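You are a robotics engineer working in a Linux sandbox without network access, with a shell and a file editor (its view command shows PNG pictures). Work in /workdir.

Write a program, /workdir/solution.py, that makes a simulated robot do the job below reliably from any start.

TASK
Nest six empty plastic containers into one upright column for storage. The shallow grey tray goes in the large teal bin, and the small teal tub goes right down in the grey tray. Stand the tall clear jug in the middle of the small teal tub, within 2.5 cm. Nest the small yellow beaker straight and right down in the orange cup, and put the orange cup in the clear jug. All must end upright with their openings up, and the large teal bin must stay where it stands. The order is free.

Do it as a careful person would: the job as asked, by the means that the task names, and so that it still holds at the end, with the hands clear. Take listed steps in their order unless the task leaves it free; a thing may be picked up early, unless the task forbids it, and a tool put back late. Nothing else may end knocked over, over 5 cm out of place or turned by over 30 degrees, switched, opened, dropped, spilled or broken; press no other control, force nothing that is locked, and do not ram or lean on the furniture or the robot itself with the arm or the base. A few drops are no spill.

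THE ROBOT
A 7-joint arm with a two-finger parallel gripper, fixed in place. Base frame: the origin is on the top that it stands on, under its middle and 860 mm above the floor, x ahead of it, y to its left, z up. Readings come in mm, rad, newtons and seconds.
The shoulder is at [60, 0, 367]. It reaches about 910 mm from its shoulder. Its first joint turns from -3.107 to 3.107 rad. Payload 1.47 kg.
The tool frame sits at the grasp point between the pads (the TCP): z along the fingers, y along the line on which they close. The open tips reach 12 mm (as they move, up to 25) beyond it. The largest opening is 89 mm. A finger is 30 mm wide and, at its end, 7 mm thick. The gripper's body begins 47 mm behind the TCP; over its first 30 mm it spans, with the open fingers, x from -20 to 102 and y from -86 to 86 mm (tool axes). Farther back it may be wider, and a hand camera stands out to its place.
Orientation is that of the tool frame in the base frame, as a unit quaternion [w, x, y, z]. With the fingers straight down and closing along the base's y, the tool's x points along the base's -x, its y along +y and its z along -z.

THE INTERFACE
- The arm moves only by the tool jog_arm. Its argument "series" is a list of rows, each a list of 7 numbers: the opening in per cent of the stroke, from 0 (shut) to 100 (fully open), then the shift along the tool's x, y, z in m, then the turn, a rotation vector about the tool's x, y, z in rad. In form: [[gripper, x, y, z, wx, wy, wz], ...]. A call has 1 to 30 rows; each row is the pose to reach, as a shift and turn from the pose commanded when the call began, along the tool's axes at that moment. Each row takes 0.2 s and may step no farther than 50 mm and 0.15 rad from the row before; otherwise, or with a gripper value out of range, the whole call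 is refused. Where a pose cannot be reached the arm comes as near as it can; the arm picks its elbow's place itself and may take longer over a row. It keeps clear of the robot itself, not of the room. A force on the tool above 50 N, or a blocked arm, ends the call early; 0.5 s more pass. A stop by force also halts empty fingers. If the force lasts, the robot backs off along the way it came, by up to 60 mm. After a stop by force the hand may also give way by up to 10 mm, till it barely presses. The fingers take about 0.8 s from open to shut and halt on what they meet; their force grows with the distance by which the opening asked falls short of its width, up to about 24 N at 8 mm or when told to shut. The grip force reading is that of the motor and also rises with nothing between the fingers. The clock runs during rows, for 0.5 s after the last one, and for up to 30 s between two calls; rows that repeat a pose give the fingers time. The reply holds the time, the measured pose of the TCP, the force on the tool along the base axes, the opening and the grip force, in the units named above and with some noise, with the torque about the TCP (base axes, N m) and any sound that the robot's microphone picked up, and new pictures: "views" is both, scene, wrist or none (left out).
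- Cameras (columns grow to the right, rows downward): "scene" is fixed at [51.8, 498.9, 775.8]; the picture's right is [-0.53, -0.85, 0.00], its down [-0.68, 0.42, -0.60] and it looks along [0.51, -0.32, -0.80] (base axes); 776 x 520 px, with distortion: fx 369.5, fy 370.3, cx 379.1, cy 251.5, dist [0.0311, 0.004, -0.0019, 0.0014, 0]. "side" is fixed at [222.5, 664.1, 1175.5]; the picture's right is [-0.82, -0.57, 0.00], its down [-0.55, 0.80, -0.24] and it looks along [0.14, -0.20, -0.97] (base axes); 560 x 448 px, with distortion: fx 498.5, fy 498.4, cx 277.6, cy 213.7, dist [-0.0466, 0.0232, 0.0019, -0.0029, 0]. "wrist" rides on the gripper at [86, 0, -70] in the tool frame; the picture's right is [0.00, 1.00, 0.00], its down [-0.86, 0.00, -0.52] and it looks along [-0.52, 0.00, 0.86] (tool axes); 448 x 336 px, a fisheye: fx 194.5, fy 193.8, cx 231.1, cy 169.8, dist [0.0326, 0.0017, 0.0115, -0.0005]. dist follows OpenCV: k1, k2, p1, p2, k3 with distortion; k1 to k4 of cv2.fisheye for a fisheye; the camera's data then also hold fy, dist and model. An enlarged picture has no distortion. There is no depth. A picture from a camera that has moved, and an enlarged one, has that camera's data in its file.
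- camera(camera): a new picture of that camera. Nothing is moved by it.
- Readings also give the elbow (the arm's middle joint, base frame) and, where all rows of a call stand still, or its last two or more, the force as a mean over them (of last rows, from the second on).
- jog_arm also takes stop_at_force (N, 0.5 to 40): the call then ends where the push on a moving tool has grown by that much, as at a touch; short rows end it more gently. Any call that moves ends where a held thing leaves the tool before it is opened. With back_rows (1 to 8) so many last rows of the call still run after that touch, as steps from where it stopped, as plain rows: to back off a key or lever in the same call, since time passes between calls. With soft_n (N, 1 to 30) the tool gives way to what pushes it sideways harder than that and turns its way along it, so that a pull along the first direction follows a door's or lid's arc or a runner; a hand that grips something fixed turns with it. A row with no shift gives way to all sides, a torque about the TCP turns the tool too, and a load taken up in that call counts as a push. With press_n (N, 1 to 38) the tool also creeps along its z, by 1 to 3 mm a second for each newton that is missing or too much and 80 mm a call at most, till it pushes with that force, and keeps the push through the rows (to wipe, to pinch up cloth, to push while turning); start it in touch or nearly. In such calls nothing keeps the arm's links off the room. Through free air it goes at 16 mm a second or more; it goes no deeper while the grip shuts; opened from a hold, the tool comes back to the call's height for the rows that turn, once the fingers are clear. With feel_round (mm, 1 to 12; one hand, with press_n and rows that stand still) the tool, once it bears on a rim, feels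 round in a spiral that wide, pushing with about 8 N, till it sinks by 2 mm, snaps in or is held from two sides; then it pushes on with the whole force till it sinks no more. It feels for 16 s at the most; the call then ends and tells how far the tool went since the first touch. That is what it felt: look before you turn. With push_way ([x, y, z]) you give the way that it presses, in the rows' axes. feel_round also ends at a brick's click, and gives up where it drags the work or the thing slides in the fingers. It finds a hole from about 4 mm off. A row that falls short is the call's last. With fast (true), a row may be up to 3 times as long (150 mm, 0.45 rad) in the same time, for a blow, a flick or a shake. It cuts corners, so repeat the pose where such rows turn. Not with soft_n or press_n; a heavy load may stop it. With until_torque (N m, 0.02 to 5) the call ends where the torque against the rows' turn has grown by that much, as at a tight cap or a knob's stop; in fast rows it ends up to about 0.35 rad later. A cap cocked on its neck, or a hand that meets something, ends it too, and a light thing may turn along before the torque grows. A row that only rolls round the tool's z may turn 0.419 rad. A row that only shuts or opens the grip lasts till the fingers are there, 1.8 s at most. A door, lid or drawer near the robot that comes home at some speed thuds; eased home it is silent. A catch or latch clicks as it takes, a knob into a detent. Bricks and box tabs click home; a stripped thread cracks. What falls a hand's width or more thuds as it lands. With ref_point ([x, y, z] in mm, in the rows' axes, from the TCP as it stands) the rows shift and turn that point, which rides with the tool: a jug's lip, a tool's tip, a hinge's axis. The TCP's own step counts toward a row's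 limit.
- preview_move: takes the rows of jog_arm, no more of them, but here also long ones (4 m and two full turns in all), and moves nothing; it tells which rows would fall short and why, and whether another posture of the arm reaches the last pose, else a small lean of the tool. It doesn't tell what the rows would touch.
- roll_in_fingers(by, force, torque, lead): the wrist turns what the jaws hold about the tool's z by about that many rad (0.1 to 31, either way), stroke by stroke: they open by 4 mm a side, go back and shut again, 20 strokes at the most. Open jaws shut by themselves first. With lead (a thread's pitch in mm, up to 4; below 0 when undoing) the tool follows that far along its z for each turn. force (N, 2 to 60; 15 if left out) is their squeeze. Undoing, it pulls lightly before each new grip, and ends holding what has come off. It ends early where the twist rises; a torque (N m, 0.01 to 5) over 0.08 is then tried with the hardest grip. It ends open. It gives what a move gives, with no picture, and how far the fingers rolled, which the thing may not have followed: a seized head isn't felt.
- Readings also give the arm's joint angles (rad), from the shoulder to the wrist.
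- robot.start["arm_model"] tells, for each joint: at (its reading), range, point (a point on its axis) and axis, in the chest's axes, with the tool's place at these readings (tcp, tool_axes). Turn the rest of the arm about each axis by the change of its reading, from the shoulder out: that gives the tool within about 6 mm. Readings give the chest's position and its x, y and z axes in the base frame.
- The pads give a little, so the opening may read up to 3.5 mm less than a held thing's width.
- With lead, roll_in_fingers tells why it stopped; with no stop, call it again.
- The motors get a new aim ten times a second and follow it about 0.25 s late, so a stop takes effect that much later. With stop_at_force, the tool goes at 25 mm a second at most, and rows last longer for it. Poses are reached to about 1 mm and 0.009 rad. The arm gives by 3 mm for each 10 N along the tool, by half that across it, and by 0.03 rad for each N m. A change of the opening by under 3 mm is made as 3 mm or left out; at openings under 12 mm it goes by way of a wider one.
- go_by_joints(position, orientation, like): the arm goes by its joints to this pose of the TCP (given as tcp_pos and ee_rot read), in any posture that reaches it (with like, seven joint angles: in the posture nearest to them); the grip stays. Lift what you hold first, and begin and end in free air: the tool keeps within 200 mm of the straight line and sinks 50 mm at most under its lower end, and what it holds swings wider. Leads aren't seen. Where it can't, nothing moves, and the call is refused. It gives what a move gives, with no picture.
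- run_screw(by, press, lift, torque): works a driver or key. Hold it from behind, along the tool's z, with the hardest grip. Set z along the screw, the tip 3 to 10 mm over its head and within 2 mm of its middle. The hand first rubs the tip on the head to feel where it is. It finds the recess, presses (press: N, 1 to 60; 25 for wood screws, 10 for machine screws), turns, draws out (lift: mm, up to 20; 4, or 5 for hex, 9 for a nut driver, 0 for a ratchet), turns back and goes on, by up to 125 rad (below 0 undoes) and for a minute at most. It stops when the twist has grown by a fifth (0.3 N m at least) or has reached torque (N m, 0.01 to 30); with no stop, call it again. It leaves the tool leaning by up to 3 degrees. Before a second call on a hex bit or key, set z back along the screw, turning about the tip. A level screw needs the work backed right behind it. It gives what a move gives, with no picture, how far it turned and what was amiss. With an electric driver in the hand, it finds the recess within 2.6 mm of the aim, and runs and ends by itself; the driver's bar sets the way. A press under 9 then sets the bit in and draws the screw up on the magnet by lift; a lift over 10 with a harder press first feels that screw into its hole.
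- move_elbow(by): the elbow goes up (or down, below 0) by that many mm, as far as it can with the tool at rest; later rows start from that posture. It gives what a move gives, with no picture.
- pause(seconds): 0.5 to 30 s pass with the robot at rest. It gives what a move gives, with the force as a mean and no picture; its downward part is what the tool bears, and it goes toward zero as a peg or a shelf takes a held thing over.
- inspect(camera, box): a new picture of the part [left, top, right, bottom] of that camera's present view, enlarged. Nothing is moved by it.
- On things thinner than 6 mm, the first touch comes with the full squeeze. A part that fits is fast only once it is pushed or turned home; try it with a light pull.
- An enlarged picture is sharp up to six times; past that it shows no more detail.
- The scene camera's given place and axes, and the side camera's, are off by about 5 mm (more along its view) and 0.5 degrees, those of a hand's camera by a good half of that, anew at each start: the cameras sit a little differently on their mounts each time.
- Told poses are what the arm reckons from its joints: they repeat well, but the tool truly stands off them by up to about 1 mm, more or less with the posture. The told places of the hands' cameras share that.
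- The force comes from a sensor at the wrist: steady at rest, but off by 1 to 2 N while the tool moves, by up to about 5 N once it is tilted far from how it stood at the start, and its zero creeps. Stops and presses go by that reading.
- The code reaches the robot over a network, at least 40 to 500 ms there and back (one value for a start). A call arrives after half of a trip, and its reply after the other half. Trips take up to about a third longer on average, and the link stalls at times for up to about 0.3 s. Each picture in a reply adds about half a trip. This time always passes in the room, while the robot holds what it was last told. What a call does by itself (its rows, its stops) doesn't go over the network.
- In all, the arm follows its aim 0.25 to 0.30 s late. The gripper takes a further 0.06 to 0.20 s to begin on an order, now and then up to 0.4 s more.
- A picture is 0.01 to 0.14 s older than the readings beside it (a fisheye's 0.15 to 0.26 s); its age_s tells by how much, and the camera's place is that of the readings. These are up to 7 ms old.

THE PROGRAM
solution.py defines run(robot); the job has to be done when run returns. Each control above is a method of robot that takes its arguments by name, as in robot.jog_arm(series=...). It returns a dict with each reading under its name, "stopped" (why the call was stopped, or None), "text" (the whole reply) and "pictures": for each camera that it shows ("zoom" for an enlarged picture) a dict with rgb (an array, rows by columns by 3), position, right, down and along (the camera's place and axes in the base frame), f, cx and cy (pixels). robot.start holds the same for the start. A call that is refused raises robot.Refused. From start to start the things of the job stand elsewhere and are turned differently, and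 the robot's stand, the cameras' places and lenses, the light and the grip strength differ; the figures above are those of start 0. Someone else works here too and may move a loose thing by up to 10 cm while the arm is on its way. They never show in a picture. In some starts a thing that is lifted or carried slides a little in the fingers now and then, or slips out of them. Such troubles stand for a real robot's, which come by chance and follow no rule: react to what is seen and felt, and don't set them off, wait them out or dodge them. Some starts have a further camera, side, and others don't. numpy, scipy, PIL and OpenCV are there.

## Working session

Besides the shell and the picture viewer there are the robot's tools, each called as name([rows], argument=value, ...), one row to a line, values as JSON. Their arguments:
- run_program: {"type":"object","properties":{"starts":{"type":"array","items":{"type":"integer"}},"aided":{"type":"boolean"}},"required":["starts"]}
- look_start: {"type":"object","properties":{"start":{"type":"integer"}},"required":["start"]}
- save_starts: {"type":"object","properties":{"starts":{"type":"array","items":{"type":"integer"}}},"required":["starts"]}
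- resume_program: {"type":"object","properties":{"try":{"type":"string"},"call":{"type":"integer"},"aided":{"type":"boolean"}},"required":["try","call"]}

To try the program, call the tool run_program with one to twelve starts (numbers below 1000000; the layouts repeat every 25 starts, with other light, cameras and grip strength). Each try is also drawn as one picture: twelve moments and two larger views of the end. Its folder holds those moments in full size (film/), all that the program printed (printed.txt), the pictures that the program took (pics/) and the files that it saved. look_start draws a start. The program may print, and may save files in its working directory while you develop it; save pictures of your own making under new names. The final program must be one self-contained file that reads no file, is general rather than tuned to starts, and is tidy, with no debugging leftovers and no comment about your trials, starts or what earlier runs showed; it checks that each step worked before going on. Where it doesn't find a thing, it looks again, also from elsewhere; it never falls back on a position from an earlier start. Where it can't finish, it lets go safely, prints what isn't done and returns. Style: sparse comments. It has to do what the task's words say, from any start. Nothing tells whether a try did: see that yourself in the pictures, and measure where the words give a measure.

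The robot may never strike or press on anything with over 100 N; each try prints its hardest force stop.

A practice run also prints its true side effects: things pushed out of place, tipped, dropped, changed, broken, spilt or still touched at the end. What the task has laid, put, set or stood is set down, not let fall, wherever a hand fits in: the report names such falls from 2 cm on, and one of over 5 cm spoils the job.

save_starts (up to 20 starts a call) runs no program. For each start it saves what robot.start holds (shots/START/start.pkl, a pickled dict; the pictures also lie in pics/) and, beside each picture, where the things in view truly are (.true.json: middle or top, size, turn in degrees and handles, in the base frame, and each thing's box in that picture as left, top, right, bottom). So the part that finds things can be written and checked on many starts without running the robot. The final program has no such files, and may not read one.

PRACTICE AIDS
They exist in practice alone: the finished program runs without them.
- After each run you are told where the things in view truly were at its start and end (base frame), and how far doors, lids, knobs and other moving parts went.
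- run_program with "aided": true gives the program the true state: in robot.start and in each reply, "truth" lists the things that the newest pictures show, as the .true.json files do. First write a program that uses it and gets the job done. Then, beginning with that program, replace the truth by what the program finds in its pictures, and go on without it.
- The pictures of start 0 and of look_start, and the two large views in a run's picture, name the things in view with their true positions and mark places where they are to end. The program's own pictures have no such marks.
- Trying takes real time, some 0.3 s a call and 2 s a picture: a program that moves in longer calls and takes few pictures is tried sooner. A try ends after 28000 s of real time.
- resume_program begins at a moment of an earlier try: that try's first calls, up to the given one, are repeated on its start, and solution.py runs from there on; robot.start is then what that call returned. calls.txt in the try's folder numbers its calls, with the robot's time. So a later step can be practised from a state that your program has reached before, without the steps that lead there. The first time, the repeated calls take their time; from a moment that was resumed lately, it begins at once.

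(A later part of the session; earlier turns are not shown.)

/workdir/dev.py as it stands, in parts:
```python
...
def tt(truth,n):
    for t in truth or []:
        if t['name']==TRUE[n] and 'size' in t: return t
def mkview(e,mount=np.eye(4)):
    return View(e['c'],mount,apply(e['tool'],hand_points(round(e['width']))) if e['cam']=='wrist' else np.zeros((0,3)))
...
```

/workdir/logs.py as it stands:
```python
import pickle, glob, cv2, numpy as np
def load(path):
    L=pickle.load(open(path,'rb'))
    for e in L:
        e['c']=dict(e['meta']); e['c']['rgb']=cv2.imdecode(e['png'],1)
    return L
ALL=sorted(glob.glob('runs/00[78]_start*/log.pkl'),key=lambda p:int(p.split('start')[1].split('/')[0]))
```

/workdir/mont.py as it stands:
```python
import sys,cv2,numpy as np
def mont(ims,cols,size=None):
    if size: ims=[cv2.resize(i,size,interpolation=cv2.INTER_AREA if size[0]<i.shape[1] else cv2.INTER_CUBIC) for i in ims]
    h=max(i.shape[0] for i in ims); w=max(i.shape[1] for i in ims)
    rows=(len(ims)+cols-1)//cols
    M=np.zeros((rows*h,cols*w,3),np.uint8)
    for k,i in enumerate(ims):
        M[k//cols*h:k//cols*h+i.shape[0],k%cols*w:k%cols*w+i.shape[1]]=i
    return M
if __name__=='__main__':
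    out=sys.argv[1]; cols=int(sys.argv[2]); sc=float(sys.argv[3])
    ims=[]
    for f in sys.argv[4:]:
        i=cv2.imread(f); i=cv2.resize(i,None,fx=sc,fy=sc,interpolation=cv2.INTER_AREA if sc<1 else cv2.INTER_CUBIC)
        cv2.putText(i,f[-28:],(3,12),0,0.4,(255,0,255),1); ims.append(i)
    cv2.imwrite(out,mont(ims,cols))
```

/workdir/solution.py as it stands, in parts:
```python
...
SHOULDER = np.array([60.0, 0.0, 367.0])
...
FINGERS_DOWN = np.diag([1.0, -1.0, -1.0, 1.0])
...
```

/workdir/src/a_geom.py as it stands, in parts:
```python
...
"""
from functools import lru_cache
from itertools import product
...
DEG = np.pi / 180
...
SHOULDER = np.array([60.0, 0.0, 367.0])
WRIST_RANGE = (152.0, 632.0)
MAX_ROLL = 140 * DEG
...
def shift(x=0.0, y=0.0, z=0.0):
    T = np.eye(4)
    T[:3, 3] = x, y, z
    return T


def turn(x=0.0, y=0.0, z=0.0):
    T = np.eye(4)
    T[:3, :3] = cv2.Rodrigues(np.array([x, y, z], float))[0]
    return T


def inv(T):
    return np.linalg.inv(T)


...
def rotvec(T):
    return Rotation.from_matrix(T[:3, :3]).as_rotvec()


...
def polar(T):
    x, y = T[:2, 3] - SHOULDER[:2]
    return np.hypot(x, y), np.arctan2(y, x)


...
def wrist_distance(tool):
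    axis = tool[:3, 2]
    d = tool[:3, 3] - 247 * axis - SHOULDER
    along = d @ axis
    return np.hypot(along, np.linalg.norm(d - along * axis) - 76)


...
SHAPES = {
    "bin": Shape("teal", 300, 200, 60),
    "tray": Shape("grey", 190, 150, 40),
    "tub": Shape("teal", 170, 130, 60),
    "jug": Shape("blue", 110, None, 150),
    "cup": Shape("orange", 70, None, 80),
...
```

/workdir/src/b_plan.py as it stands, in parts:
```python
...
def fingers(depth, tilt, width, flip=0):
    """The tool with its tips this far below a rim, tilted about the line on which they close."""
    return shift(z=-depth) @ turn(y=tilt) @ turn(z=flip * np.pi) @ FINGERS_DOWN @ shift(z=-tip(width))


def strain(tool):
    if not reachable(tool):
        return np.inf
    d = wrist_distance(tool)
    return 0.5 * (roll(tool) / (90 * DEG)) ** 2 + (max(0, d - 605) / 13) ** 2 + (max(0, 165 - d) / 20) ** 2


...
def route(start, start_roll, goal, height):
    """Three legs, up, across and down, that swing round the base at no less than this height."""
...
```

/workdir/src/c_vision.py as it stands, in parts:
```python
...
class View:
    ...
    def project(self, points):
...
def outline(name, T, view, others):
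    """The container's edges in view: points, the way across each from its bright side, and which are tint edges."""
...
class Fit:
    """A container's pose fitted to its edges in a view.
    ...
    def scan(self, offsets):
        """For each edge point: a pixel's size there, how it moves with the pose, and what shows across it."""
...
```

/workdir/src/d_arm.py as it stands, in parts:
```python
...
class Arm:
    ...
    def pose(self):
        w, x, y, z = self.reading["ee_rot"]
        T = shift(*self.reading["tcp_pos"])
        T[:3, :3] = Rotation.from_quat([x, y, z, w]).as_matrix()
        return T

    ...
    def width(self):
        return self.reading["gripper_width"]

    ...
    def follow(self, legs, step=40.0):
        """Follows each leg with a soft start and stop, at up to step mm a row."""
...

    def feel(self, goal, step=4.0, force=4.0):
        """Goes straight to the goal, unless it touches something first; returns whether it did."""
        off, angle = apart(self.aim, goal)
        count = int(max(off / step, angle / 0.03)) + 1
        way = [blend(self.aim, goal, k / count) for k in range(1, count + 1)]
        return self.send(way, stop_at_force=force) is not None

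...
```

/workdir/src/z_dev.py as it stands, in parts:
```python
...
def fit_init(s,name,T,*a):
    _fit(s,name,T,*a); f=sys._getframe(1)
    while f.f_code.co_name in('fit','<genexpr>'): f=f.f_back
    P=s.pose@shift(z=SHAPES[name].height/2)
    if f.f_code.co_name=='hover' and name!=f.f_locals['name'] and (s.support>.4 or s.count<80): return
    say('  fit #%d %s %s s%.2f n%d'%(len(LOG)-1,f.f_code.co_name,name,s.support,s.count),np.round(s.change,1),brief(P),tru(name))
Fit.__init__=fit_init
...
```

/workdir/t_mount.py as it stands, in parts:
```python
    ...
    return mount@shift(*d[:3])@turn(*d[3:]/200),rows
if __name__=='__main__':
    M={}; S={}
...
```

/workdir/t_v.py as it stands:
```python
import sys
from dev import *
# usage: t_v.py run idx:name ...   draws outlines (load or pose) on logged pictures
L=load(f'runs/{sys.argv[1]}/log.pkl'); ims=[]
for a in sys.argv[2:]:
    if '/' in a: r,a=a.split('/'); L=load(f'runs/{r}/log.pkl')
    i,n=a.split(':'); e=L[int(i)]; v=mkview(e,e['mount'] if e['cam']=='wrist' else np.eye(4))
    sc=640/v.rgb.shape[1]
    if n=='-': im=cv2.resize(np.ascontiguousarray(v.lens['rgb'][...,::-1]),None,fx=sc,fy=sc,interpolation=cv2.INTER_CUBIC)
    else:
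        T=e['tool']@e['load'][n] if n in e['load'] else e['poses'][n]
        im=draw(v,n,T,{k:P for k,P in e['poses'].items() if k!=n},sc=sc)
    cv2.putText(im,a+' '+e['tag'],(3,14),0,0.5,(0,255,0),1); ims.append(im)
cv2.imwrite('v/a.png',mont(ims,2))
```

```bash
cd /workdir && cut -c1-260 runs/012_start39/say.txt | head -90
```

```text
[[ 9.600e-01  9.000e-02 -2.600e-01  1.868e+02]
 [ 8.000e-02 -1.000e+00 -2.000e-02  1.020e+01]
 [-2.600e-01  0.000e+00 -9.700e-01  2.231e+02]
 [ 0.000e+00  0.000e+00  0.000e+00  1.000e+00]] [2.082, 1.806, -2.11, 2.944, 0.843, 2.039, -1.063]
would fall short: row 5, 6, 7 (row 5: the arm would meet the robot's body; short by 33.0 mm and 0.0 rad; another posture of the arm reaches the last pose)
219 14 tilt 0 roll 0 wd 84/92 gap 48 n 7 row 5, 6, 7 (row 5: the arm would meet the robot's body; short by 33.0 mm and 0.0 rad; another posture of the arm reaches the last pose)
219 14 tilt 0 roll 0.6 wd 84/92 gap 34 n 7 row 5, 6, 7 (row 5: the arm would meet the robot's body; short by 26.0 mm and 0.0 rad; another posture of the arm reaches the last pose)
219 14 tilt 8 roll 0 wd 122/126 gap 59 n 6 row 4, 5, 6 (row 4: the arm would meet the robot's body; short by 17.0 mm and 0.0 rad; another posture of the arm reaches the last pose)
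219 14 tilt 8 roll 0.6 wd 116/121 gap 37 n 7 row 4, 5, 6, 7 (row 4: the arm would meet the robot's body; short by 10.0 mm and 0.0 rad; another posture of the arm reaches the last pose)
219 14 tilt 14 roll 0 wd 151/153 gap 60 n 6 row 4, 5, 6 (row 4: the arm would meet the robot's body; short by 18.0 mm and 0.0 rad; another posture of the arm reaches the last pose)
219 14 tilt 14 roll 0.6 wd 142/145 gap 38 n 7 row 4, 5, 6, 7 (row 4: the arm would meet the robot's body; short by 13.0 mm and 0.0 rad; another posture of the arm reaches the last pose)
219 14 tilt 18 roll 0 wd 170/173 gap 60 n 6 None
219 14 tilt 18 roll 0.6 wd 160/163 gap 38 n 7 row 4, 5, 6, 7 (row 4: the arm would meet the robot's body; short by 9.0 mm and 0.0 rad; another posture of the arm reaches the last pose)
219 14 tilt 21 roll 0 wd 185/187 gap 60 n 6 None
219 14 tilt 21 roll 0.6 wd 173/176 gap 39 n 7 row 4, 5, 6, 7 (row 4: the arm would meet the robot's body; short by 6.0 mm and 0.0 rad; another posture of the arm reaches the last pose)
219 14 tilt 28 roll 0 wd 218/221 gap 60 n 6 None
219 14 tilt 28 roll 0.6 wd 205/208 gap 40 n 7 row 4, 5, 6, 7 (row 4: the arm would meet the robot's body; short by 17.0 mm and 0.0 rad; another posture of the arm reaches the last pose)
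219 14 tilt 35 roll 0 wd 251/255 gap 60 n 7 None
219 14 tilt 35 roll 0.6 wd 236/240 gap 41 n 7 row 4, 5, 6, 7 (row 4: the arm would meet the robot's body; short by 18.0 mm and 0.0 rad; another posture of the arm reaches the last pose)
190 -30 tilt 0 roll 0 wd 58/70 gap 22 n 7 row 7 (row 7: the arm would meet the robot's body; short by 76.0 mm and 0.0 rad; another posture of the arm reaches the last pose)
190 -30 tilt 0 roll 0.6 wd 58/70 gap 15 n 7 row 7 (row 7: the arm would meet the robot's body; short by 76.0 mm and 0.0 rad; another posture of the arm reaches the last pose)
190 -30 tilt 8 roll 0 wd 95/100 gap 24 n 6 row 6 (row 6: the arm would meet the robot's body; short by 39.0 mm and 0.0 rad; another posture of the arm reaches the last pose)
190 -30 tilt 8 roll 0.6 wd 90/96 gap 18 n 7 row 7 (row 7: the arm would meet the robot's body; short by 44.0 mm and 0.0 rad; another posture of the arm reaches the last pose)
190 -30 tilt 14 roll 0 wd 125/128 gap 25 n 6 row 6 (row 6: the arm would meet the robot's body; short by 4.0 mm and 0.0 rad; another posture of the arm reaches the last pose)
190 -30 tilt 14 roll 0.6 wd 116/120 gap 19 n 7 row 7 (row 7: the arm would meet the robot's body; short by 35.0 mm and 0.0 rad; another posture of the arm reaches the last pose)
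190 -30 tilt 18 roll 0 wd 144/147 gap 25 n 6 None
190 -30 tilt 18 roll 0.6 wd 134/138 gap 20 n 7 row 7 (row 7: the arm would meet the robot's body; short by 36.0 mm and 0.0 rad; another posture of the arm reaches the last pose)
190 -30 tilt 21 roll 0 wd 158/161 gap 26 n 6 None
190 -30 tilt 21 roll 0.6 wd 148/151 gap 20 n 7 row 5, 6, 7 (row 5: the arm would meet the robot's body; short by 34.0 mm and 0.0 rad; another posture of the arm reaches the last pose)
190 -30 tilt 28 roll 0 wd 192/195 gap 27 n 6 None
190 -30 tilt 28 roll 0.6 wd 180/183 gap 21 n 7 None
190 -30 tilt 35 roll 0 wd 225/229 gap 29 n 7 None
190 -30 tilt 35 roll 0.6 wd 211/216 gap 23 n 7 None
113 -180 tilt 0 roll 0 wd 112/118 gap 25 n 10 row 10 (row 10: the arm would meet the robot's body; short by 20.0 mm and 0.0 rad; another posture of the arm reaches the last pose)
113 -180 tilt 0 roll 0.6 wd 112/118 gap 5 n 10 row 10 (row 10: the arm would meet the robot's body; short by 20.0 mm and 0.0 rad; another posture of the arm reaches the last pose)
113 -180 tilt 8 roll 0 wd 150/153 gap 26 n 10 None
113 -180 tilt 8 roll 0.6 wd 144/148 gap 6 n 10 None
113 -180 tilt 14 roll 0 wd 179/181 gap 26 n 10 None
113 -180 tilt 14 roll 0.6 wd 170/172 gap 6 n 10 None
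113 -180 tilt 18 roll 0 wd 198/200 gap 27 n 10 None
113 -180 tilt 18 roll 0.6 wd 187/190 gap 7 n 10 None
113 -180 tilt 21 roll 0 wd 213/215 gap 28 n 10 None
113 -180 tilt 21 roll 0.6 wd 201/203 gap 7 n 10 None
113 -180 tilt 28 roll 0 wd 246/249 gap 29 n 10 None
113 -180 tilt 28 roll 0.6 wd 232/235 gap 8 n 10 None
113 -180 tilt 35 roll 0 wd 279/282 gap 30 n 10 None
113 -180 tilt 35 roll 0.6 wd 263/267 gap 9 n 10 None
200 150 tilt 0 roll 0 wd 129/135 gap 14 n 8 row 2, 3, 4, 5, 6, 7, 8 (row 2: the arm would meet the robot's body; short by 33.0 mm and 0.175 rad; another posture of the arm reaches the last pose)
200 150 tilt 0 roll 0.6 wd 129/135 gap 6 n 8 row 2, 3, 4, 5, 6, 7, 8 (row 2: the arm would meet the robot's body; short by 38.0 mm and 0.384 rad; another posture of the arm reaches the last pose)
200 150 tilt 8 roll 0 wd 167/170 gap 15 n 8 row 2, 3, 4, 5, 6, 7, 8 (row 2: the arm would meet the robot's body; short by 24.0 mm and 0.122 rad; another posture of the arm reaches the last pose)
200 150 tilt 8 roll 0.6 wd 161/165 gap 6 n 8 row 2, 3, 4, 5, 6, 7, 8 (row 2: the arm would meet the robot's body; short by 46.0 mm and 0.454 rad; another posture of the arm reaches the last pose)
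200 150 tilt 14 roll 0 wd 196/198 gap 16 n 8 row 2, 3, 4, 5, 6, 7, 8 (row 2: the arm would meet the robot's body; short by 12.0 mm and 0.07 rad; another posture of the arm reaches the last pose)
200 150 tilt 14 roll 0.6 wd 187/190 gap 6 n 8 row 2, 3, 4, 5, 6, 7, 8 (row 2: the arm would meet the robot's body; short by 33.0 mm and 0.314 rad; another posture of the arm reaches the last pose)
200 150 tilt 18 roll 0 wd 216/218 gap 16 n 8 row 2, 3, 4, 5, 6, 7, 8 (row 2: the arm would meet the robot's body; short by 3.0 mm and 0.017 rad; another posture of the arm reaches the last pose)
200 150 tilt 18 roll 0.6 wd 205/207 gap 7 n 8 row 2, 3, 4, 5, 6, 7, 8 (row 2: the arm would meet the robot's body; short by 40.0 mm and 0.367 rad; another posture of the arm reaches the last pose)
200 150 tilt 21 roll 0 wd 230/232 gap 17 n 8 row 3, 4, 5, 6, 7, 8 (row 3: the arm would meet the robot's body; short by 61.0 mm and 0.279 rad; another posture of the arm reaches the last pose)
200 150 tilt 21 roll 0.6 wd 218/220 gap 6 n 8 row 2, 3, 4, 5, 6, 7, 8 (row 2: the arm would meet the robot's body; short by 19.0 mm and 0.175 rad; another posture of the arm reaches the last pose)
200 150 tilt 28 roll 0 wd 264/266 gap 17 n 8 row 3, 4, 5, 6, 7, 8 (row 3: the arm would meet the robot's body; short by 52.0 mm and 0.227 rad; another posture of the arm reaches the last pose)
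200 150 tilt 28 roll 0.6 wd 249/252 gap 4 n 8 row 2, 3, 4, 5, 6, 7, 8 (row 2: the arm would meet the robot's body; short by 17.0 mm and 0.157 rad; another posture of the arm reaches the last pose)
200 150 tilt 35 roll 0 wd 297/300 gap 19 n 8 row 3, 4, 5, 6, 7, 8 (row 3: the arm would meet the robot's body; short by 8.0 mm and 0.035 rad; another posture of the arm reaches the last pose)
200 150 tilt 35 roll 0.6 wd 280/283 gap 2 n 8 row 2, 3, 4, 5, 6, 7, 8 (row 2: the arm would meet the robot's body; short by 8.0 mm and 0.087 rad; another posture of the arm reaches the last pose)
240 0 tilt 0 roll 0 wd 104/111 gap 60 n 7 row 7 (row 7: the arm would meet the robot's body; short by 56.0 mm and 0.0 rad; another posture of the arm reaches the last pose)
240 0 tilt 0 roll 0.6 wd 104/111 gap 57 n 7 row 7 (row 7: the arm would meet the robot's body; short by 56.0 mm and 0.0 rad; another posture of the arm reaches the last pose)
240 0 tilt 8 roll 0 wd 142/145 gap 60 n 6 row 6 (row 6: the arm would meet the robot's body; short by 32.0 mm and 0.0 rad; another posture of the arm reaches the last pose)
240 0 tilt 8 roll 0.6 wd 136/140 gap 60 n 7 row 5, 6, 7 (row 5: the arm would meet the robot's body; short by 43.0 mm and 0.0 rad; another posture of the arm reaches the last pose)
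240 0 tilt 14 roll 0 wd 171/173 gap 60 n 6 None
240 0 tilt 14 roll 0.6 wd 162/165 gap 60 n 7 row 5, 6, 7 (row 5: the arm would meet the robot's body; short by 35.0 mm and 0.0 rad; another posture of the arm reaches the last pose)
240 0 tilt 18 roll 0 wd 191/193 gap 60 n 6 None
240 0 tilt 18 roll 0.6 wd 180/182 gap 60 n 7 row 5, 6, 7 (row 5: the arm would meet the robot's body; short by 35.0 mm and 0.0 rad; another posture of the arm reaches the last pose)
240 0 tilt 21 roll 0 wd 205/207 gap 60 n 7 None
240 0 tilt 21 roll 0.6 wd 193/196 gap 60 n 7 row 5, 6, 7 (row 5: the arm would meet the robot's body; short by 25.0 mm and 0.0 rad; another posture of the arm reaches the last pose)
240 0 tilt 28 roll 0 wd 239/241 gap 60 n 7 None
240 0 tilt 28 roll 0.6 wd 224/227 gap 60 n 7 None
240 0 tilt 35 roll 0 wd 272/275 gap 60 n 7 None
240 0 tilt 35 roll 0.6 wd 256/259 gap 60 n 7 None
```

```bash
cd /workdir && cat src/a_geom.py src/b_plan.py src/c_vision.py src/d_arm.py > solution.py && cat >> solution.py <<'E'

def preview(robot, arm, way):
    back = inv(arm.aim)
    rows = [[80, *((back @ T)[:3, 3] / 1000), *rotvec(back @ T)] for T in way]
    return robot.preview_move(series=np.array(rows).tolist())

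def run(robot):
    arm = Arm(robot)
    f = open('say.txt', 'w')
    def show(tag): print(tag, '%.1f' % arm.reading['time'], arm.reading['tcp_pos'], arm.reading['joint angles'], arm.reading['elbow'], arm.reading['stopped'], file=f)
    show('start')
    arm.reading = robot.move_elbow(by=400); arm.aim = arm.pose
    show('elbow'); print(arm.reading['text'][:300], file=f)
    for (x, y) in ((219, 14), (190, -30), (113, -180), (200, 150), (240, 0)):
        out = ''
        for tilt in (0, 8, 14, 18, 21, 28, 35):
            for rolled in (0, 0.6, -0.6):
                T = shift(x, y, 0)
                az = polar(T)[1]
                tool = T @ turn(z=az + rolled) @ shift(z=70) @ fingers(10, tilt * DEG, 58)
                legs = route(arm.aim, arm.roll, shift(z=32) @ tool, 200)
                way = [P for leg in legs for P in leg[::3] + leg[-1:]][-28:] + [tool]
                o = preview(robot, arm, way)
                out += ' %d%s' % (wrist_distance(tool), 'X' if o.get('would fall short') else '.')
            out += ' |'
        print(x, y, out, file=f)
    for x, y, tilt, rolled in ((219, 14, 21, 0), (400, 0, 0, 0), (219, 14, 18, 0), (400, 100, 0, 0), (200, 150, 14, 0), (400, -100, 0, 0), (190, -30, 28, 0)):
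        T = shift(x, y, 0)
        tool = shift(z=110) @ T @ turn(z=polar(T)[1] + rolled) @ shift(z=70) @ fingers(10, tilt * DEG, 58)
        try: arm.follow(route(arm.aim, arm.roll, tool, 230))
        except Trouble as e: print(e, file=f)
        show((x, y, tilt))
E
```

```text
(no output)
```

resume_program(try="runs/011_start39", call=55)

```text
start 39: the program ran to its end; ended at 135 s after 113 calls; force stops 0; side effects: none; picture: runs/013_start39/film.png
truly, at the start (base frame, mm): lotion tray middle [905.0, -61.0, 20.0], turned -48.0 degrees; room caddy middle [700.0, 200.0, 30.0], turned 180.0 degrees; capsule tub middle [572.0, -86.0, 30.0], turned -87.0 degrees; litre jug middle [420.0, 60.0, 75.0], turned 180.0 degrees; small beaker middle [271.0, 39.0, 35.0], turned -172.0 degrees; measuring cup middle [412.0, -122.0, 40.0], turned -177.0 degrees
truly, at the end (base frame, mm): lotion tray middle [905.0, -61.0, 20.0], turned -48.0 degrees; room caddy middle [700.0, 200.0, 30.0], turned 180.0 degrees; capsule tub middle [572.0, -86.0, 30.0], turned -87.0 degrees; litre jug middle [420.0, 60.0, 75.0], turned 180.0 degrees; small beaker middle [220.0, 14.0, 35.0], turned -172.0 degrees; measuring cup middle [412.0, -122.0, 40.0], turned -177.0 degrees; face cloth middle [288.0, 227.0, 3.0], its own corners [[381.0, 337.0, 3.0], [184.0, 322.0, 3.0], [198.0, 124.0, 3.0], [395.0, 139.0, 3.0]], 100% lying open; duster middle [-52.0, 188.0, 1.0], its own corners [[48.0, 267.0, 1.0], [-127.0, 289.0, 1.0], [-150.0, 112.0, 1.0], [26.0, 91.0, 1.0]], 100% lying open; open wax tin middle [480.0, 230.0, 7.0], turned 180.0 degrees
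truly, parts that move: table scale tare button slides from 0 (shut) to 2 (open) mm: -0 at the start, -0 to -0 on the way, -0 at the end; snap press lever turns from 0 (shut) to 20 (open) degrees: -0 at the start, -0 to -0 on the way, -0 at the end
```

```bash
cd /workdir && cut -c1-300 runs/013_start39/say.txt
```

```text
start 91.8 [186.8, 10.2, 223.1] [2.082, 1.806, -2.11, 2.944, 0.843, 2.039, -1.063] [-43.0, 276.0, 325.0] None
elbow 92.8 [186.9, 10.3, 223.1] [2.08, 1.805, -2.11, 2.944, 0.843, 2.039, -1.063] [-43.0, 276.0, 325.0] None
time: 92.8
tcp_pos: [186.9, 10.3, 223.1]
ee_rot: [0.006, 0.991, 0.043, -0.129]
wrist_force: [0.1, 0.5, 0.1]
torque: [-0.07, 0.01, 0.02]
gripper_width: 88.7
grasp_force: 0.0
joint angles: [2.08, 1.805, -2.11, 2.944, 0.843, 2.039, -1.063]
elbow: [-43.0, 276.0, 325.0]
out of reach, approached as far as
219 14  92X 92X 92X | 125X 120X 120X | 153X 145X 145. | 172. 162X 162. | 187. 176X 176. | 221. 208X 208. | 254. 240X 240. |
190 -30  69X 69X 69X | 100X 95X 95X | 127X 120X 120X | 146. 137X 137. | 161. 151X 151. | 195. 183. 183. | 229. 215. 215. |
113 -180  118X 118X 118X | 152. 147. 147. | 180. 172. 172. | 200. 189. 189. | 214. 203. 203. | 248. 234. 234. | 282. 266. 266. |
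200 150  134X 134X 134X | 170X 164X 164X | 198X 189X 189X | 217X 206X 206X | 232X 220X 220X | 266X 251X 251X | 299X 283X 283X |
240 0  111X 111X 111X | 145X 140X 140. | 173. 165X 165. | 192. 182X 182. | 207. 195X 195. | 241. 227. 227. | 274. 259. 259. |
(219, 14, 21) 109.9 [226.4, 14.9, 189.2] [1.932, 1.674, -1.848, 2.8, 1.018, 1.963, -1.058] [4.0, 292.2, 351.0] None
(400, 0, 0) 113.7 [400.1, 0.9, 190.2] [1.597, 1.62, -1.808, 2.548, 1.393, 1.745, -0.965] [104.0, 293.9, 365.0] None
(219, 14, 18) 117.6 [225.1, 14.8, 189.8] [1.979, 1.71, -1.876, 2.845, 1.04, 1.963, -1.045] [-10.0, 287.9, 341.9] None
(400, 100, 0) 121.7 [400.3, 100.2, 190.3] [1.826, 1.674, -1.815, 2.501, 1.433, 1.801, -0.967] [34.8, 296.0, 349.1] None
the arm fell short
(200, 150, 14) 126.1 [222.1, 155.7, 229.7] [3.061, 0.808, -2.299, 2.782, 0.541, 1.258, -0.496] [-124.0, 54.1, 595.0] None
(400, -100, 0) 130.7 [399.1, -100.2, 189.7] [2.159, 0.182, -2.428, 2.634, 0.195, 0.66, -0.148] [81.0, 31.0, 662.1] None
(190, -30, 28) 134.8 [198.7, -32.1, 188.9] [2.281, 0.604, -2.443, 2.902, 0.33, 1.264, -0.309] [-1.1, 123.2, 631.2] None
```

```bash
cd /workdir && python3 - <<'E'
from dev import *
L=load('runs/011_start35/log.pkl')
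P=[(e['tag'],e['tool'].round(4).tolist()) for e in L if e['cam']=='wrist']
src=''.join(open(f'src/{f}.py').read() for f in ('a_geom','b_plan','c_vision','d_arm'))
src+='\nP=%r\n'%P+'''
def preview(robot, arm, way):
    back = inv(arm.aim)
    rows = [[80, *((back @ T)[:3, 3] / 1000), *rotvec(back @ T)] for T in way]
    return robot.preview_move(series=np.array(rows).tolist())

def run(robot):
    arm = Arm(robot)
    f = open('say.txt', 'w')
    def show(tag):
        e=np.array(arm.reading['elbow'])-SHOULDER; az=polar(arm.pose)[1]
        print(tag, '%.1f' % arm.reading['time'], np.round(arm.reading['tcp_pos']), np.round(arm.reading['joint angles'],2), 'side %.0f up %.0f'%(e[1]*np.cos(az)-e[0]*np.sin(az),e[2]), arm.reading['stopped'], file=f)
    show('start')
    T=shift(440,0,450)@FINGERS_DOWN
    x,y,z,w=Rotation.from_matrix(T[:3,:3]).as_quat()
    arm.reading = robot.go_by_joints(position=T[:3,3].tolist(),orientation=[w,x,y,z],like=[0,-0.3,0,2,0,1.3,0]); arm.aim = arm.pose
    show('joints'); print(arm.reading['text'][-200:], file=f)
    for tag,T in P:
        T=np.array(T); T[:3,:3]=Rotation.from_matrix(T[:3,:3]).as_matrix(); T[2,3]=max(T[2,3],215)
        try: arm.follow(route(arm.aim, arm.roll, T, 230))
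        except Trouble as e: print(e, file=f)
        show(tag)
    arm.follow(route(arm.aim, arm.roll, shift(400,0,230)@FINGERS_DOWN, 230))
    show('end')
    for (x, y) in ((219, 14), (190, -30), (113, -180), (200, 150), (240, 0)):
        out = ''
        for tilt in (0, 8, 14, 18, 21, 28, 35):
            for rolled in (0, 0.6, -0.6):
                T = shift(x, y, 0)
                az = polar(T)[1]
                tool = T @ turn(z=az + rolled) @ shift(z=70) @ fingers(10, tilt * DEG, 58)
                legs = route(arm.aim, arm.roll, shift(z=32) @ tool, 200)
                way = [P for leg in legs for P in leg[::3] + leg[-1:]][-28:] + [tool]
                o = preview(robot, arm, way)
                out += ' %d%s' % (wrist_distance(tool), 'X' if o.get('would fall short') else '.')
            out += ' |'
        print(x, y, out, file=f)
'''
open('solution.py','w').write(src)
E
```

```text
(no output)
```

resume_program(try="runs/011_start39", call=0)

```text
refused: call: 1 to 107 in that try
```

```bash
cd /workdir && cut -c1-200 runs/014_start39/say.txt
```

```text
cut: runs/014_start39/say.txt: No such file or directory
```

resume_program(try="runs/011_start39", call=1)

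```text
start 39: the program ran to its end; ended at 215 s after 163 calls; force stops 0; side effects: none; picture: runs/014_start39/film.png
truly, at the start (base frame, mm): lotion tray middle [905.0, -61.0, 20.0], turned -48.0 degrees; room caddy middle [700.0, 200.0, 30.0], turned 180.0 degrees; capsule tub middle [572.0, -86.0, 30.0], turned -87.0 degrees; litre jug middle [420.0, 60.0, 75.0], turned 180.0 degrees; small beaker middle [271.0, 39.0, 35.0], turned -172.0 degrees; measuring cup middle [412.0, -122.0, 40.0], turned -177.0 degrees
truly, at the end (base frame, mm): lotion tray middle [905.0, -61.0, 20.0], turned -48.0 degrees; room caddy middle [700.0, 200.0, 30.0], turned 180.0 degrees; capsule tub middle [572.0, -86.0, 30.0], turned -87.0 degrees; litre jug middle [420.0, 60.0, 75.0], turned 180.0 degrees; small beaker middle [271.0, 39.0, 35.0], turned -172.0 degrees; measuring cup middle [412.0, -122.0, 40.0], turned -177.0 degrees; open wax tin middle [480.0, 230.0, 7.0], turned 180.0 degrees; face cloth middle [288.0, 227.0, 3.0], its own corners [[381.0, 337.0, 3.0], [184.0, 322.0, 3.0], [198.0, 124.0, 3.0], [395.0, 139.0, 3.0]], 100% lying open
truly, parts that move: table scale tare button slides from 0 (shut) to 2 (open) mm: -0 at the start, -0 to -0 on the way, -0 at the end
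```

```bash
cd /workdir && cut -c1-200 runs/014_start39/say.txt
```

```text
start 8.1 [437.  53. 450.] [ 0.86 -0.5  -0.55  2.1  -0.27  1.39  0.25] side -87 up 279 None
joints 9.9 [440.   0. 450.] [ 0.01 -0.33 -0.    2.02 -0.    1.45  0.  ] side -1 up 294 None
_force: 0.0
joint angles: [0.007, -0.33, -0.005, 2.023, -0.003, 1.45, 0.0]
elbow: [14.9, -1.0, 661.1]
chest position: [-0.1, 0.0, 367.1]
chest axes: [[1.0, 0.0, 0.0], [0.0, 1.0, 0.0], [0.0, 0.0, 1.0]]
overview  11.6 [441.   4. 450.] [ 0.01 -0.4  -0.    2.1   0.    1.35  0.01] side -0 up 290 None
overview  14.0 [661.   7. 431.] [ 0.01  0.09 -0.    1.8   0.    0.82 -0.  ] side -0 up 287 None
look bin 16.3 [691. 157. 435.] [ 0.17  0.41  0.1   1.28 -0.05  1.2   0.03] side -7 up 248 None
look tray 19.1 [794. -57. 263.] [-0.07  0.83 -0.01  1.09  0.01  0.96 -0.01] side 0 up 159 None
look tub 22.0 [508. -50. 260.] [-0.08 -0.04 -0.03  2.31  0.    0.78 -0.  ] side -0 up 295 None
look jug 24.6 [278.  31. 282.] [ 0.09 -1.04  0.05  2.95  0.05  1.15 -0.04] side 15 up 193 None
look cup 27.8 [318. -97. 216.] [-0.28 -0.6  -0.1   2.94 -0.08  0.71  0.06] side -15 up 272 None
look beaker 30.6 [186. -60. 250.] [-0.36 -1.29 -0.08  3.07 -0.08  1.44  0.08] side -26 up 132 None
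look cup 33.5 [320. -99. 215.] [-0.28 -0.58 -0.1   2.93 -0.09  0.7   0.07] side -15 up 274 None
look cup 38.9 [ 373. -197.  220.] [ 0.02 -0.19 -0.59  2.55 -0.15  0.76 -1.68] side -31 up 296 None
look cup 47.5 [424. -58. 220.] [-0.17 -0.17  0.01  2.56  0.    0.75  1.79] side 0 up 298 None
look cup 52.9 [315. -98. 215.] [-0.08 -0.63 -0.34  2.94 -0.29  0.74  0.21] side -54 up 266 None
look beaker 55.8 [188. -60. 250.] [-0.19 -1.29 -0.24  3.06 -0.22  1.45  0.24] side -78 up 130 None
hover beaker 58.2 [223. -76. 215.] [-0.14 -0.75 -0.34  2.94 -0.21  1.17  0.26] side -64 up 248 None
look bin 63.5 [697. 160. 436.] [ 0.29  0.44 -0.06  1.22  0.03  1.22 -0.02] side 4 up 242 None
look tray 66.3 [801. -60. 258.] [ 0.04  0.79 -0.18  1.22  0.17  0.8  -0.09] side 19 up 169 None
look tub 69.2 [509. -49. 261.] [ 0.13 -0.04 -0.24  2.31 -0.01  0.77  0.01] side -3 up 295 None
look jug 71.8 [279.  31. 283.] [ 0.23 -1.04 -0.08  2.94 -0.09  1.15  0.08] side -25 up 194 None
look cup 74.9 [318. -97. 215.] [-0.12 -0.61 -0.28  2.94 -0.24  0.73  0.17] side -44 up 269 None
look beaker 77.8 [187. -58. 250.] [-0.22 -1.3  -0.21  3.06 -0.18  1.46  0.19] side -66 up 128 None
overview  80.8 [ 405. -160.  451.] [-0.09 -0.42 -0.27  2.1  -0.12  1.37  0.12] side -37 up 288 None
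overview  83.3 [ 604. -253.  430.] [-0.1   0.09 -0.35  1.81  0.05  0.81 -0.03] side 8 up 288 None
look beaker 87.7 [246. -44. 215.] [-0.07 -0.88 -0.19  3.04 -0.17  1.07  0.13] side -41 up 225 None
look cup 91.2 [318. -98. 215.] [-0.14 -0.6  -0.25  2.93 -0.22  0.72  0.16] side -39 up 271 None
look beaker 94.7 [245. -42. 215.] [-0.07 -0.88 -0.18  3.04 -0.15  1.08  0.12] side -38 up 226 None
hover beaker 99.3 [302. -56. 216.] [-0.28 -0.65  0.06  2.94  0.04  0.84  1.05] side 9 up 266 None
pick beaker 102.6 [303. -55. 215.] [-0.27 -0.65  0.05  2.95  0.05  0.84  1.04] side 10 up 265 None
line_up beaker 106.4 [ 394. -127.  215.] [-0.24 -0.19 -0.13  2.59 -0.03  0.75  0.44] side -7 up 298 None
line_up beaker 109.9 [ 394. -126.  215.] [-0.21 -0.18 -0.16  2.59 -0.03  0.76  0.19] side -8 up 298 None
look cup 113.3 [316. -96. 215.] [-0.23 -0.61 -0.15  2.95 -0.13  0.71  0.1 ] side -23 up 270 None
look jug 116.4 [276.  31. 283.] [ 0.13 -1.06  0.02  2.95  0.01  1.16 -0.01] side 4 up 189 None
look cup 119.4 [316. -98. 215.] [-0.24 -0.61 -0.15  2.94 -0.13  0.71  0.08] side -24 up 270 None
hover cup 122.9 [402. -98. 215.] [-0.16 -0.2  -0.1   2.61 -0.1   0.74  0.09] side -6 up 298 None
pick cup 126.1 [402. -98. 215.] [-0.16 -0.2  -0.1   2.61 -0.1   0.74  0.09] side -6 up 298 None
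line_up cup 129.2 [354.  58. 261.] [ 0.14 -0.49 -0.01  2.7   0.13  0.97 -0.21] side 5 up 284 None
look jug 131.0 [276.  31. 282.] [ 0.08 -1.05  0.06  2.95  0.06  1.16 -0.05] side 17 up 191 None
look bin 134.7 [694. 160. 435.] [ 0.13  0.43  0.16  1.24 -0.08  1.21  0.05] side -11 up 244 None
look tray 137.6 [798. -57. 257.] [-0.1   0.77  0.03  1.24 -0.04  0.78  0.03] side -3 up 173 None
hover tray 140.8 [828.   4. 215.] [-0.13  0.92  0.19  1.16 -0.14  0.68 -0.54] side -24 up 138 None
pick tray 144.1 [828.   4. 215.] [-0.13  0.92  0.19  1.16 -0.14  0.68 -0.54] side -24 up 138 None
line_up tray 148.9 [710. 150. 216.] [-0.27  0.9   0.62  1.22 -0.1   1.12 -1.52] side -95 up 148 None
look tray 153.4 [718. 167. 275.] [ 0.12  0.65  0.19  1.33 -0.14  1.    0.07] side -19 up 202 None
look tray 155.0 [741. 172. 275.] [ 0.14  0.75  0.18  1.17 -0.14  1.07  0.07] side -17 up 179 None
look tub 158.0 [507. -49. 260.] [-0.16 -0.04  0.06  2.32  0.    0.78 -0.  ] side 0 up 295 None
hover tub 161.3 [527.  15. 215.] [-0.09  0.15  0.13  2.21 -0.02  0.78 -0.51] side -5 up 282 None
pick tub 164.5 [526.  16. 215.] [-0.09  0.14  0.13  2.22 -0.02  0.78 -0.51] side -5 up 283 None
line_up tub 169.4 [718. 174. 215.] [ 0.09  0.9   0.3   1.06 -0.24  1.22 -1.35] side -28 up 144 None
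look tub 173.8 [722. 166. 263.] [ 0.21  0.66  0.05  1.34 -0.04  0.96  0.02] side -5 up 199 None
look tub 175.5 [740. 170. 263.] [ 0.22  0.74  0.04  1.22 -0.04  1.01  0.03] side -4 up 181 None
look jug 179.3 [276.  30. 282.] [ 0.13 -1.05  0.01  2.95  0.    1.15 -0.  ] side 2 up 191 None
hover jug 182.2 [367. -10. 215.] [ 0.14 -0.55 -0.28  2.95 -0.01  0.51 -0.36] side -34 up 276 None
pick jug 185.6 [367.  -9. 215.] [ 0.14 -0.55 -0.28  2.96 -0.01  0.51 -0.36] side -33 up 276 None
line_up jug 190.8 [782. 138. 226.] [ 0.32  0.92 -0.19  1.03  0.06  1.    0.57] side 25 up 137 None
line_up jug 194.2 [770. 146. 225.] [ 0.39  0.92 -0.26  1.03  0.05  1.04  0.86] side 36 up 137 None
look jug 197.9 [720. 166. 296.] [ 0.26  0.71 -0.03  1.13  0.02  1.2  -0.01] side 3 up 187 None
end 201.2 [400.   0. 230.] [ 0.13 -0.3  -0.13  2.65 -0.05  0.79  0.04] side -11 up 296 None
219 14  92. 92. 92. | 125. 120. 120. | 153. 145. 145. | 172. 162. 162. | 187. 176. 176. | 221. 208. 208. | 254. 240. 240. |
190 -30  69X 69X 69X | 100. 95. 95X | 127. 120. 120. | 146. 137. 137. | 161. 151. 151. | 195. 183. 183. | 229. 215. 215. |
113 -180  118. 118. 118. | 152. 147. 147. | 180. 172. 172. | 200. 189. 189. | 214. 203. 203. | 248. 234. 234. | 282. 266. 266. |
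200 150  134. 134. 134. | 170. 164. 164. | 198. 189. 189. | 217. 206. 206. | 232. 220. 220. | 266. 251. 251. | 299. 283. 283. |
240 0  111. 111. 111. | 145. 140. 140. | 173. 165. 165. | 192. 182. 182. | 207. 195. 195. | 241. 227. 227. | 274. 259. 259. |
```

```bash
cd /workdir && python3 - <<'E'
p='src/a_geom.py'; s=open(p).read()
s=s.replace("WRIST_RANGE = (152.0, 632.0)","WRIST_RANGE = (135.0, 632.0)")
open(p,'w').write(s)
p='src/b_plan.py'; s=open(p).read()
s=s.replace("(max(0, 165 - d) / 20) ** 2","(max(0, 165 - d) / 13) ** 2")
open(p,'w').write(s)
p='src/d_arm.py'; s=open(p).read()
s=s.replace('''    def feel(self''','''    def square_up(self):
        """Brings the elbow over the line of reach, where it keeps clear of the stand. The hand must be high up."""
        x, y, z, w = Rotation.from_matrix(self.aim[:3, :3]).as_quat()
        like = [polar(self.aim)[1], -0.3, 0, 2.0, 0, 1.3, 0]
        with suppress(self.robot.Refused):
            self.reading = self.robot.go_by_joints(position=self.aim[:3, 3].tolist(), orientation=[w, x, y, z], like=like)
            self.aim = self.pose

    def feel(self''')
open(p,'w').write(s)
p='src/a_geom.py'; s=open(p).read()
s=s.replace("from functools import","from contextlib import suppress\nfrom functools import")
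open(p,'w').write(s)
E
cat > t_held.py <<'E'
from dev import *
PINCHED=(50,1.5,50,2,50,2)
R={}
for p in sorted(glob.glob('runs/009_*/log.pkl')+glob.glob('runs/01[01]_*/log.pkl')):
    L=load(p)
    for i,e in enumerate(L):
        if not e['load'] or e['cam']!='wrist': continue
        n=next(iter(e['load'])); v=mkview(e,e['mount']); tool=e['tool']
        f=Fit(n,tool@e['load'][n],v,e['poses'],tool,PINCHED,10)
        bad=Fit(n,tool@turn(y=0.6)@shift(z=15)@e['load'][n],v,e['poses'],tool,PINCHED,10)
        t=tt(e['truth'],n); P=f.pose@shift(z=SHAPES[n].height/2)
        R.setdefault(n,[]).append((f.support,f.count,bad.support,np.linalg.norm(P[:3,3]-t['centre']) if t else 0,p.split('/')[1],i))
for n,r in R.items():
    a=np.array([x[:4] for x in r]); print(n,len(r),'support',np.percentile(a[:,0],[0,5,25,50,100]).round(2),'count',a[:,1].min(),'bad',np.percentile(a[:,2],[50,90,100]).round(2),'err',np.percentile(a[:,3],[50,90,100]).round(1))
    print('   ',[(round(x[0],2),x[4],x[5]) for x in sorted(r)[:5]])
E
python3 t_held.py
```

```text
beaker 43 support [0.4  0.49 0.54 0.61 0.79] count 103.0 bad [0.23 0.3  0.38] err [1.2 2.  3. ]
    [(np.float64(0.4), '011_start25', 16), (np.float64(0.48), '010_start12', 17), (np.float64(0.48), '010_start5', 16), (np.float64(0.5), '011_start27', 16), (np.float64(0.5), '011_start30', 16)]
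cup 41 support [0.58 0.61 0.81 0.84 0.89] count 115.0 bad [0.34 0.4  0.43] err [1.1 1.7 2.4]
    [(np.float64(0.58), '010_start6', 23), (np.float64(0.58), '010_start6', 22), (np.float64(0.61), '011_start28', 23), (np.float64(0.62), '011_start28', 22), (np.float64(0.67), '011_start35', 38)]
tray 49 support [0.21 0.33 0.58 0.77 0.92] count 156.0 bad [0.17 0.29 0.41] err [1.7 2.7 3.7]
    [(np.float64(0.21), '011_start29', 38), (np.float64(0.24), '011_start29', 29), (np.float64(0.32), '009_start4', 29), (np.float64(0.35), '011_start29', 47), (np.float64(0.45), '011_start26', 28)]
tub 44 support [0.38 0.46 0.55 0.66 0.81] count 203.0 bad [0.19 0.25 0.29] err [1.5 2.4 3.2]
    [(np.float64(0.38), '010_start10', 35), (np.float64(0.45), '011_start33', 35), (np.float64(0.46), '011_start29', 54), (np.float64(0.47), '011_start33', 36), (np.float64(0.48), '011_start25', 41)]
jug 51 support [0.3  0.32 0.5  0.63 0.88] count 152.0 bad [0.25 0.48 0.87] err [2.4 4.1 6.1]
    [(np.float64(0.3), '011_start29', 59), (np.float64(0.31), '011_start25', 46), (np.float64(0.31), '011_start29', 65), (np.float64(0.32), '011_start29', 66), (np.float64(0.33), '011_start25', 47)]
```

```bash
cd /workdir && cat > t_f.py <<'E'
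import sys
from dev import *
PINCHED=(50,1.5,50,2,50,2)
def showfit(f,sc):
    v=f.view; im=cv2.resize(np.ascontiguousarray(v.lens['rgb'][...,::-1]),None,fx=sc,fy=sc,interpolation=cv2.INTER_CUBIC)
    offsets=0.25*np.arange(-32,33); p,w,t=outline(f.name,f.pose,v,f.others)
    pixel,slopes,fall,alike=f.scan(offsets); width=1.2*np.maximum(1,pixel)
    crest=(fall>=maximum_filter1d(fall,5))*fall*alike
    best=(crest*np.exp(-0.5*(offsets/width[:,None])**2)).argmax(1); st,miss=crest[np.arange(len(best)),best],offsets[best]
    ok=(st>0.03)&(np.abs(miss)<1.3*width)
    for q,k,a in zip((v.project(p)+.5)*sc-.5,ok,alike[:,30]): cv2.circle(im,(int(round(q[0])),int(round(q[1]))),2,(0,255,0) if k else ((0,0,255) if a>.4 else (255,0,255)),-1)
    cv2.putText(im,'%s s%.2f n%d'%(f.name,f.support,f.count),(3,14),0,0.5,(0,255,0),1)
    return im
if __name__=='__main__':
  ims=[]
  for a in sys.argv[1:]:
    r,i=a.split('/'); e=load(f'runs/{r}/log.pkl')[int(i)]
    n=next(iter(e['load'])); v=mkview(e,e['mount']); tool=e['tool']
    ims.append(showfit(Fit(n,tool@e['load'][n],v,e['poses'],tool,PINCHED,10),1.75))
  cv2.imwrite('v/a.png',mont(ims,2))
E
python3 t_f.py 011_start29/38 009_start4/29 011_start25/16 010_start10/35 011_start25/46 010_start6/23
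```

```text
(no output)
```

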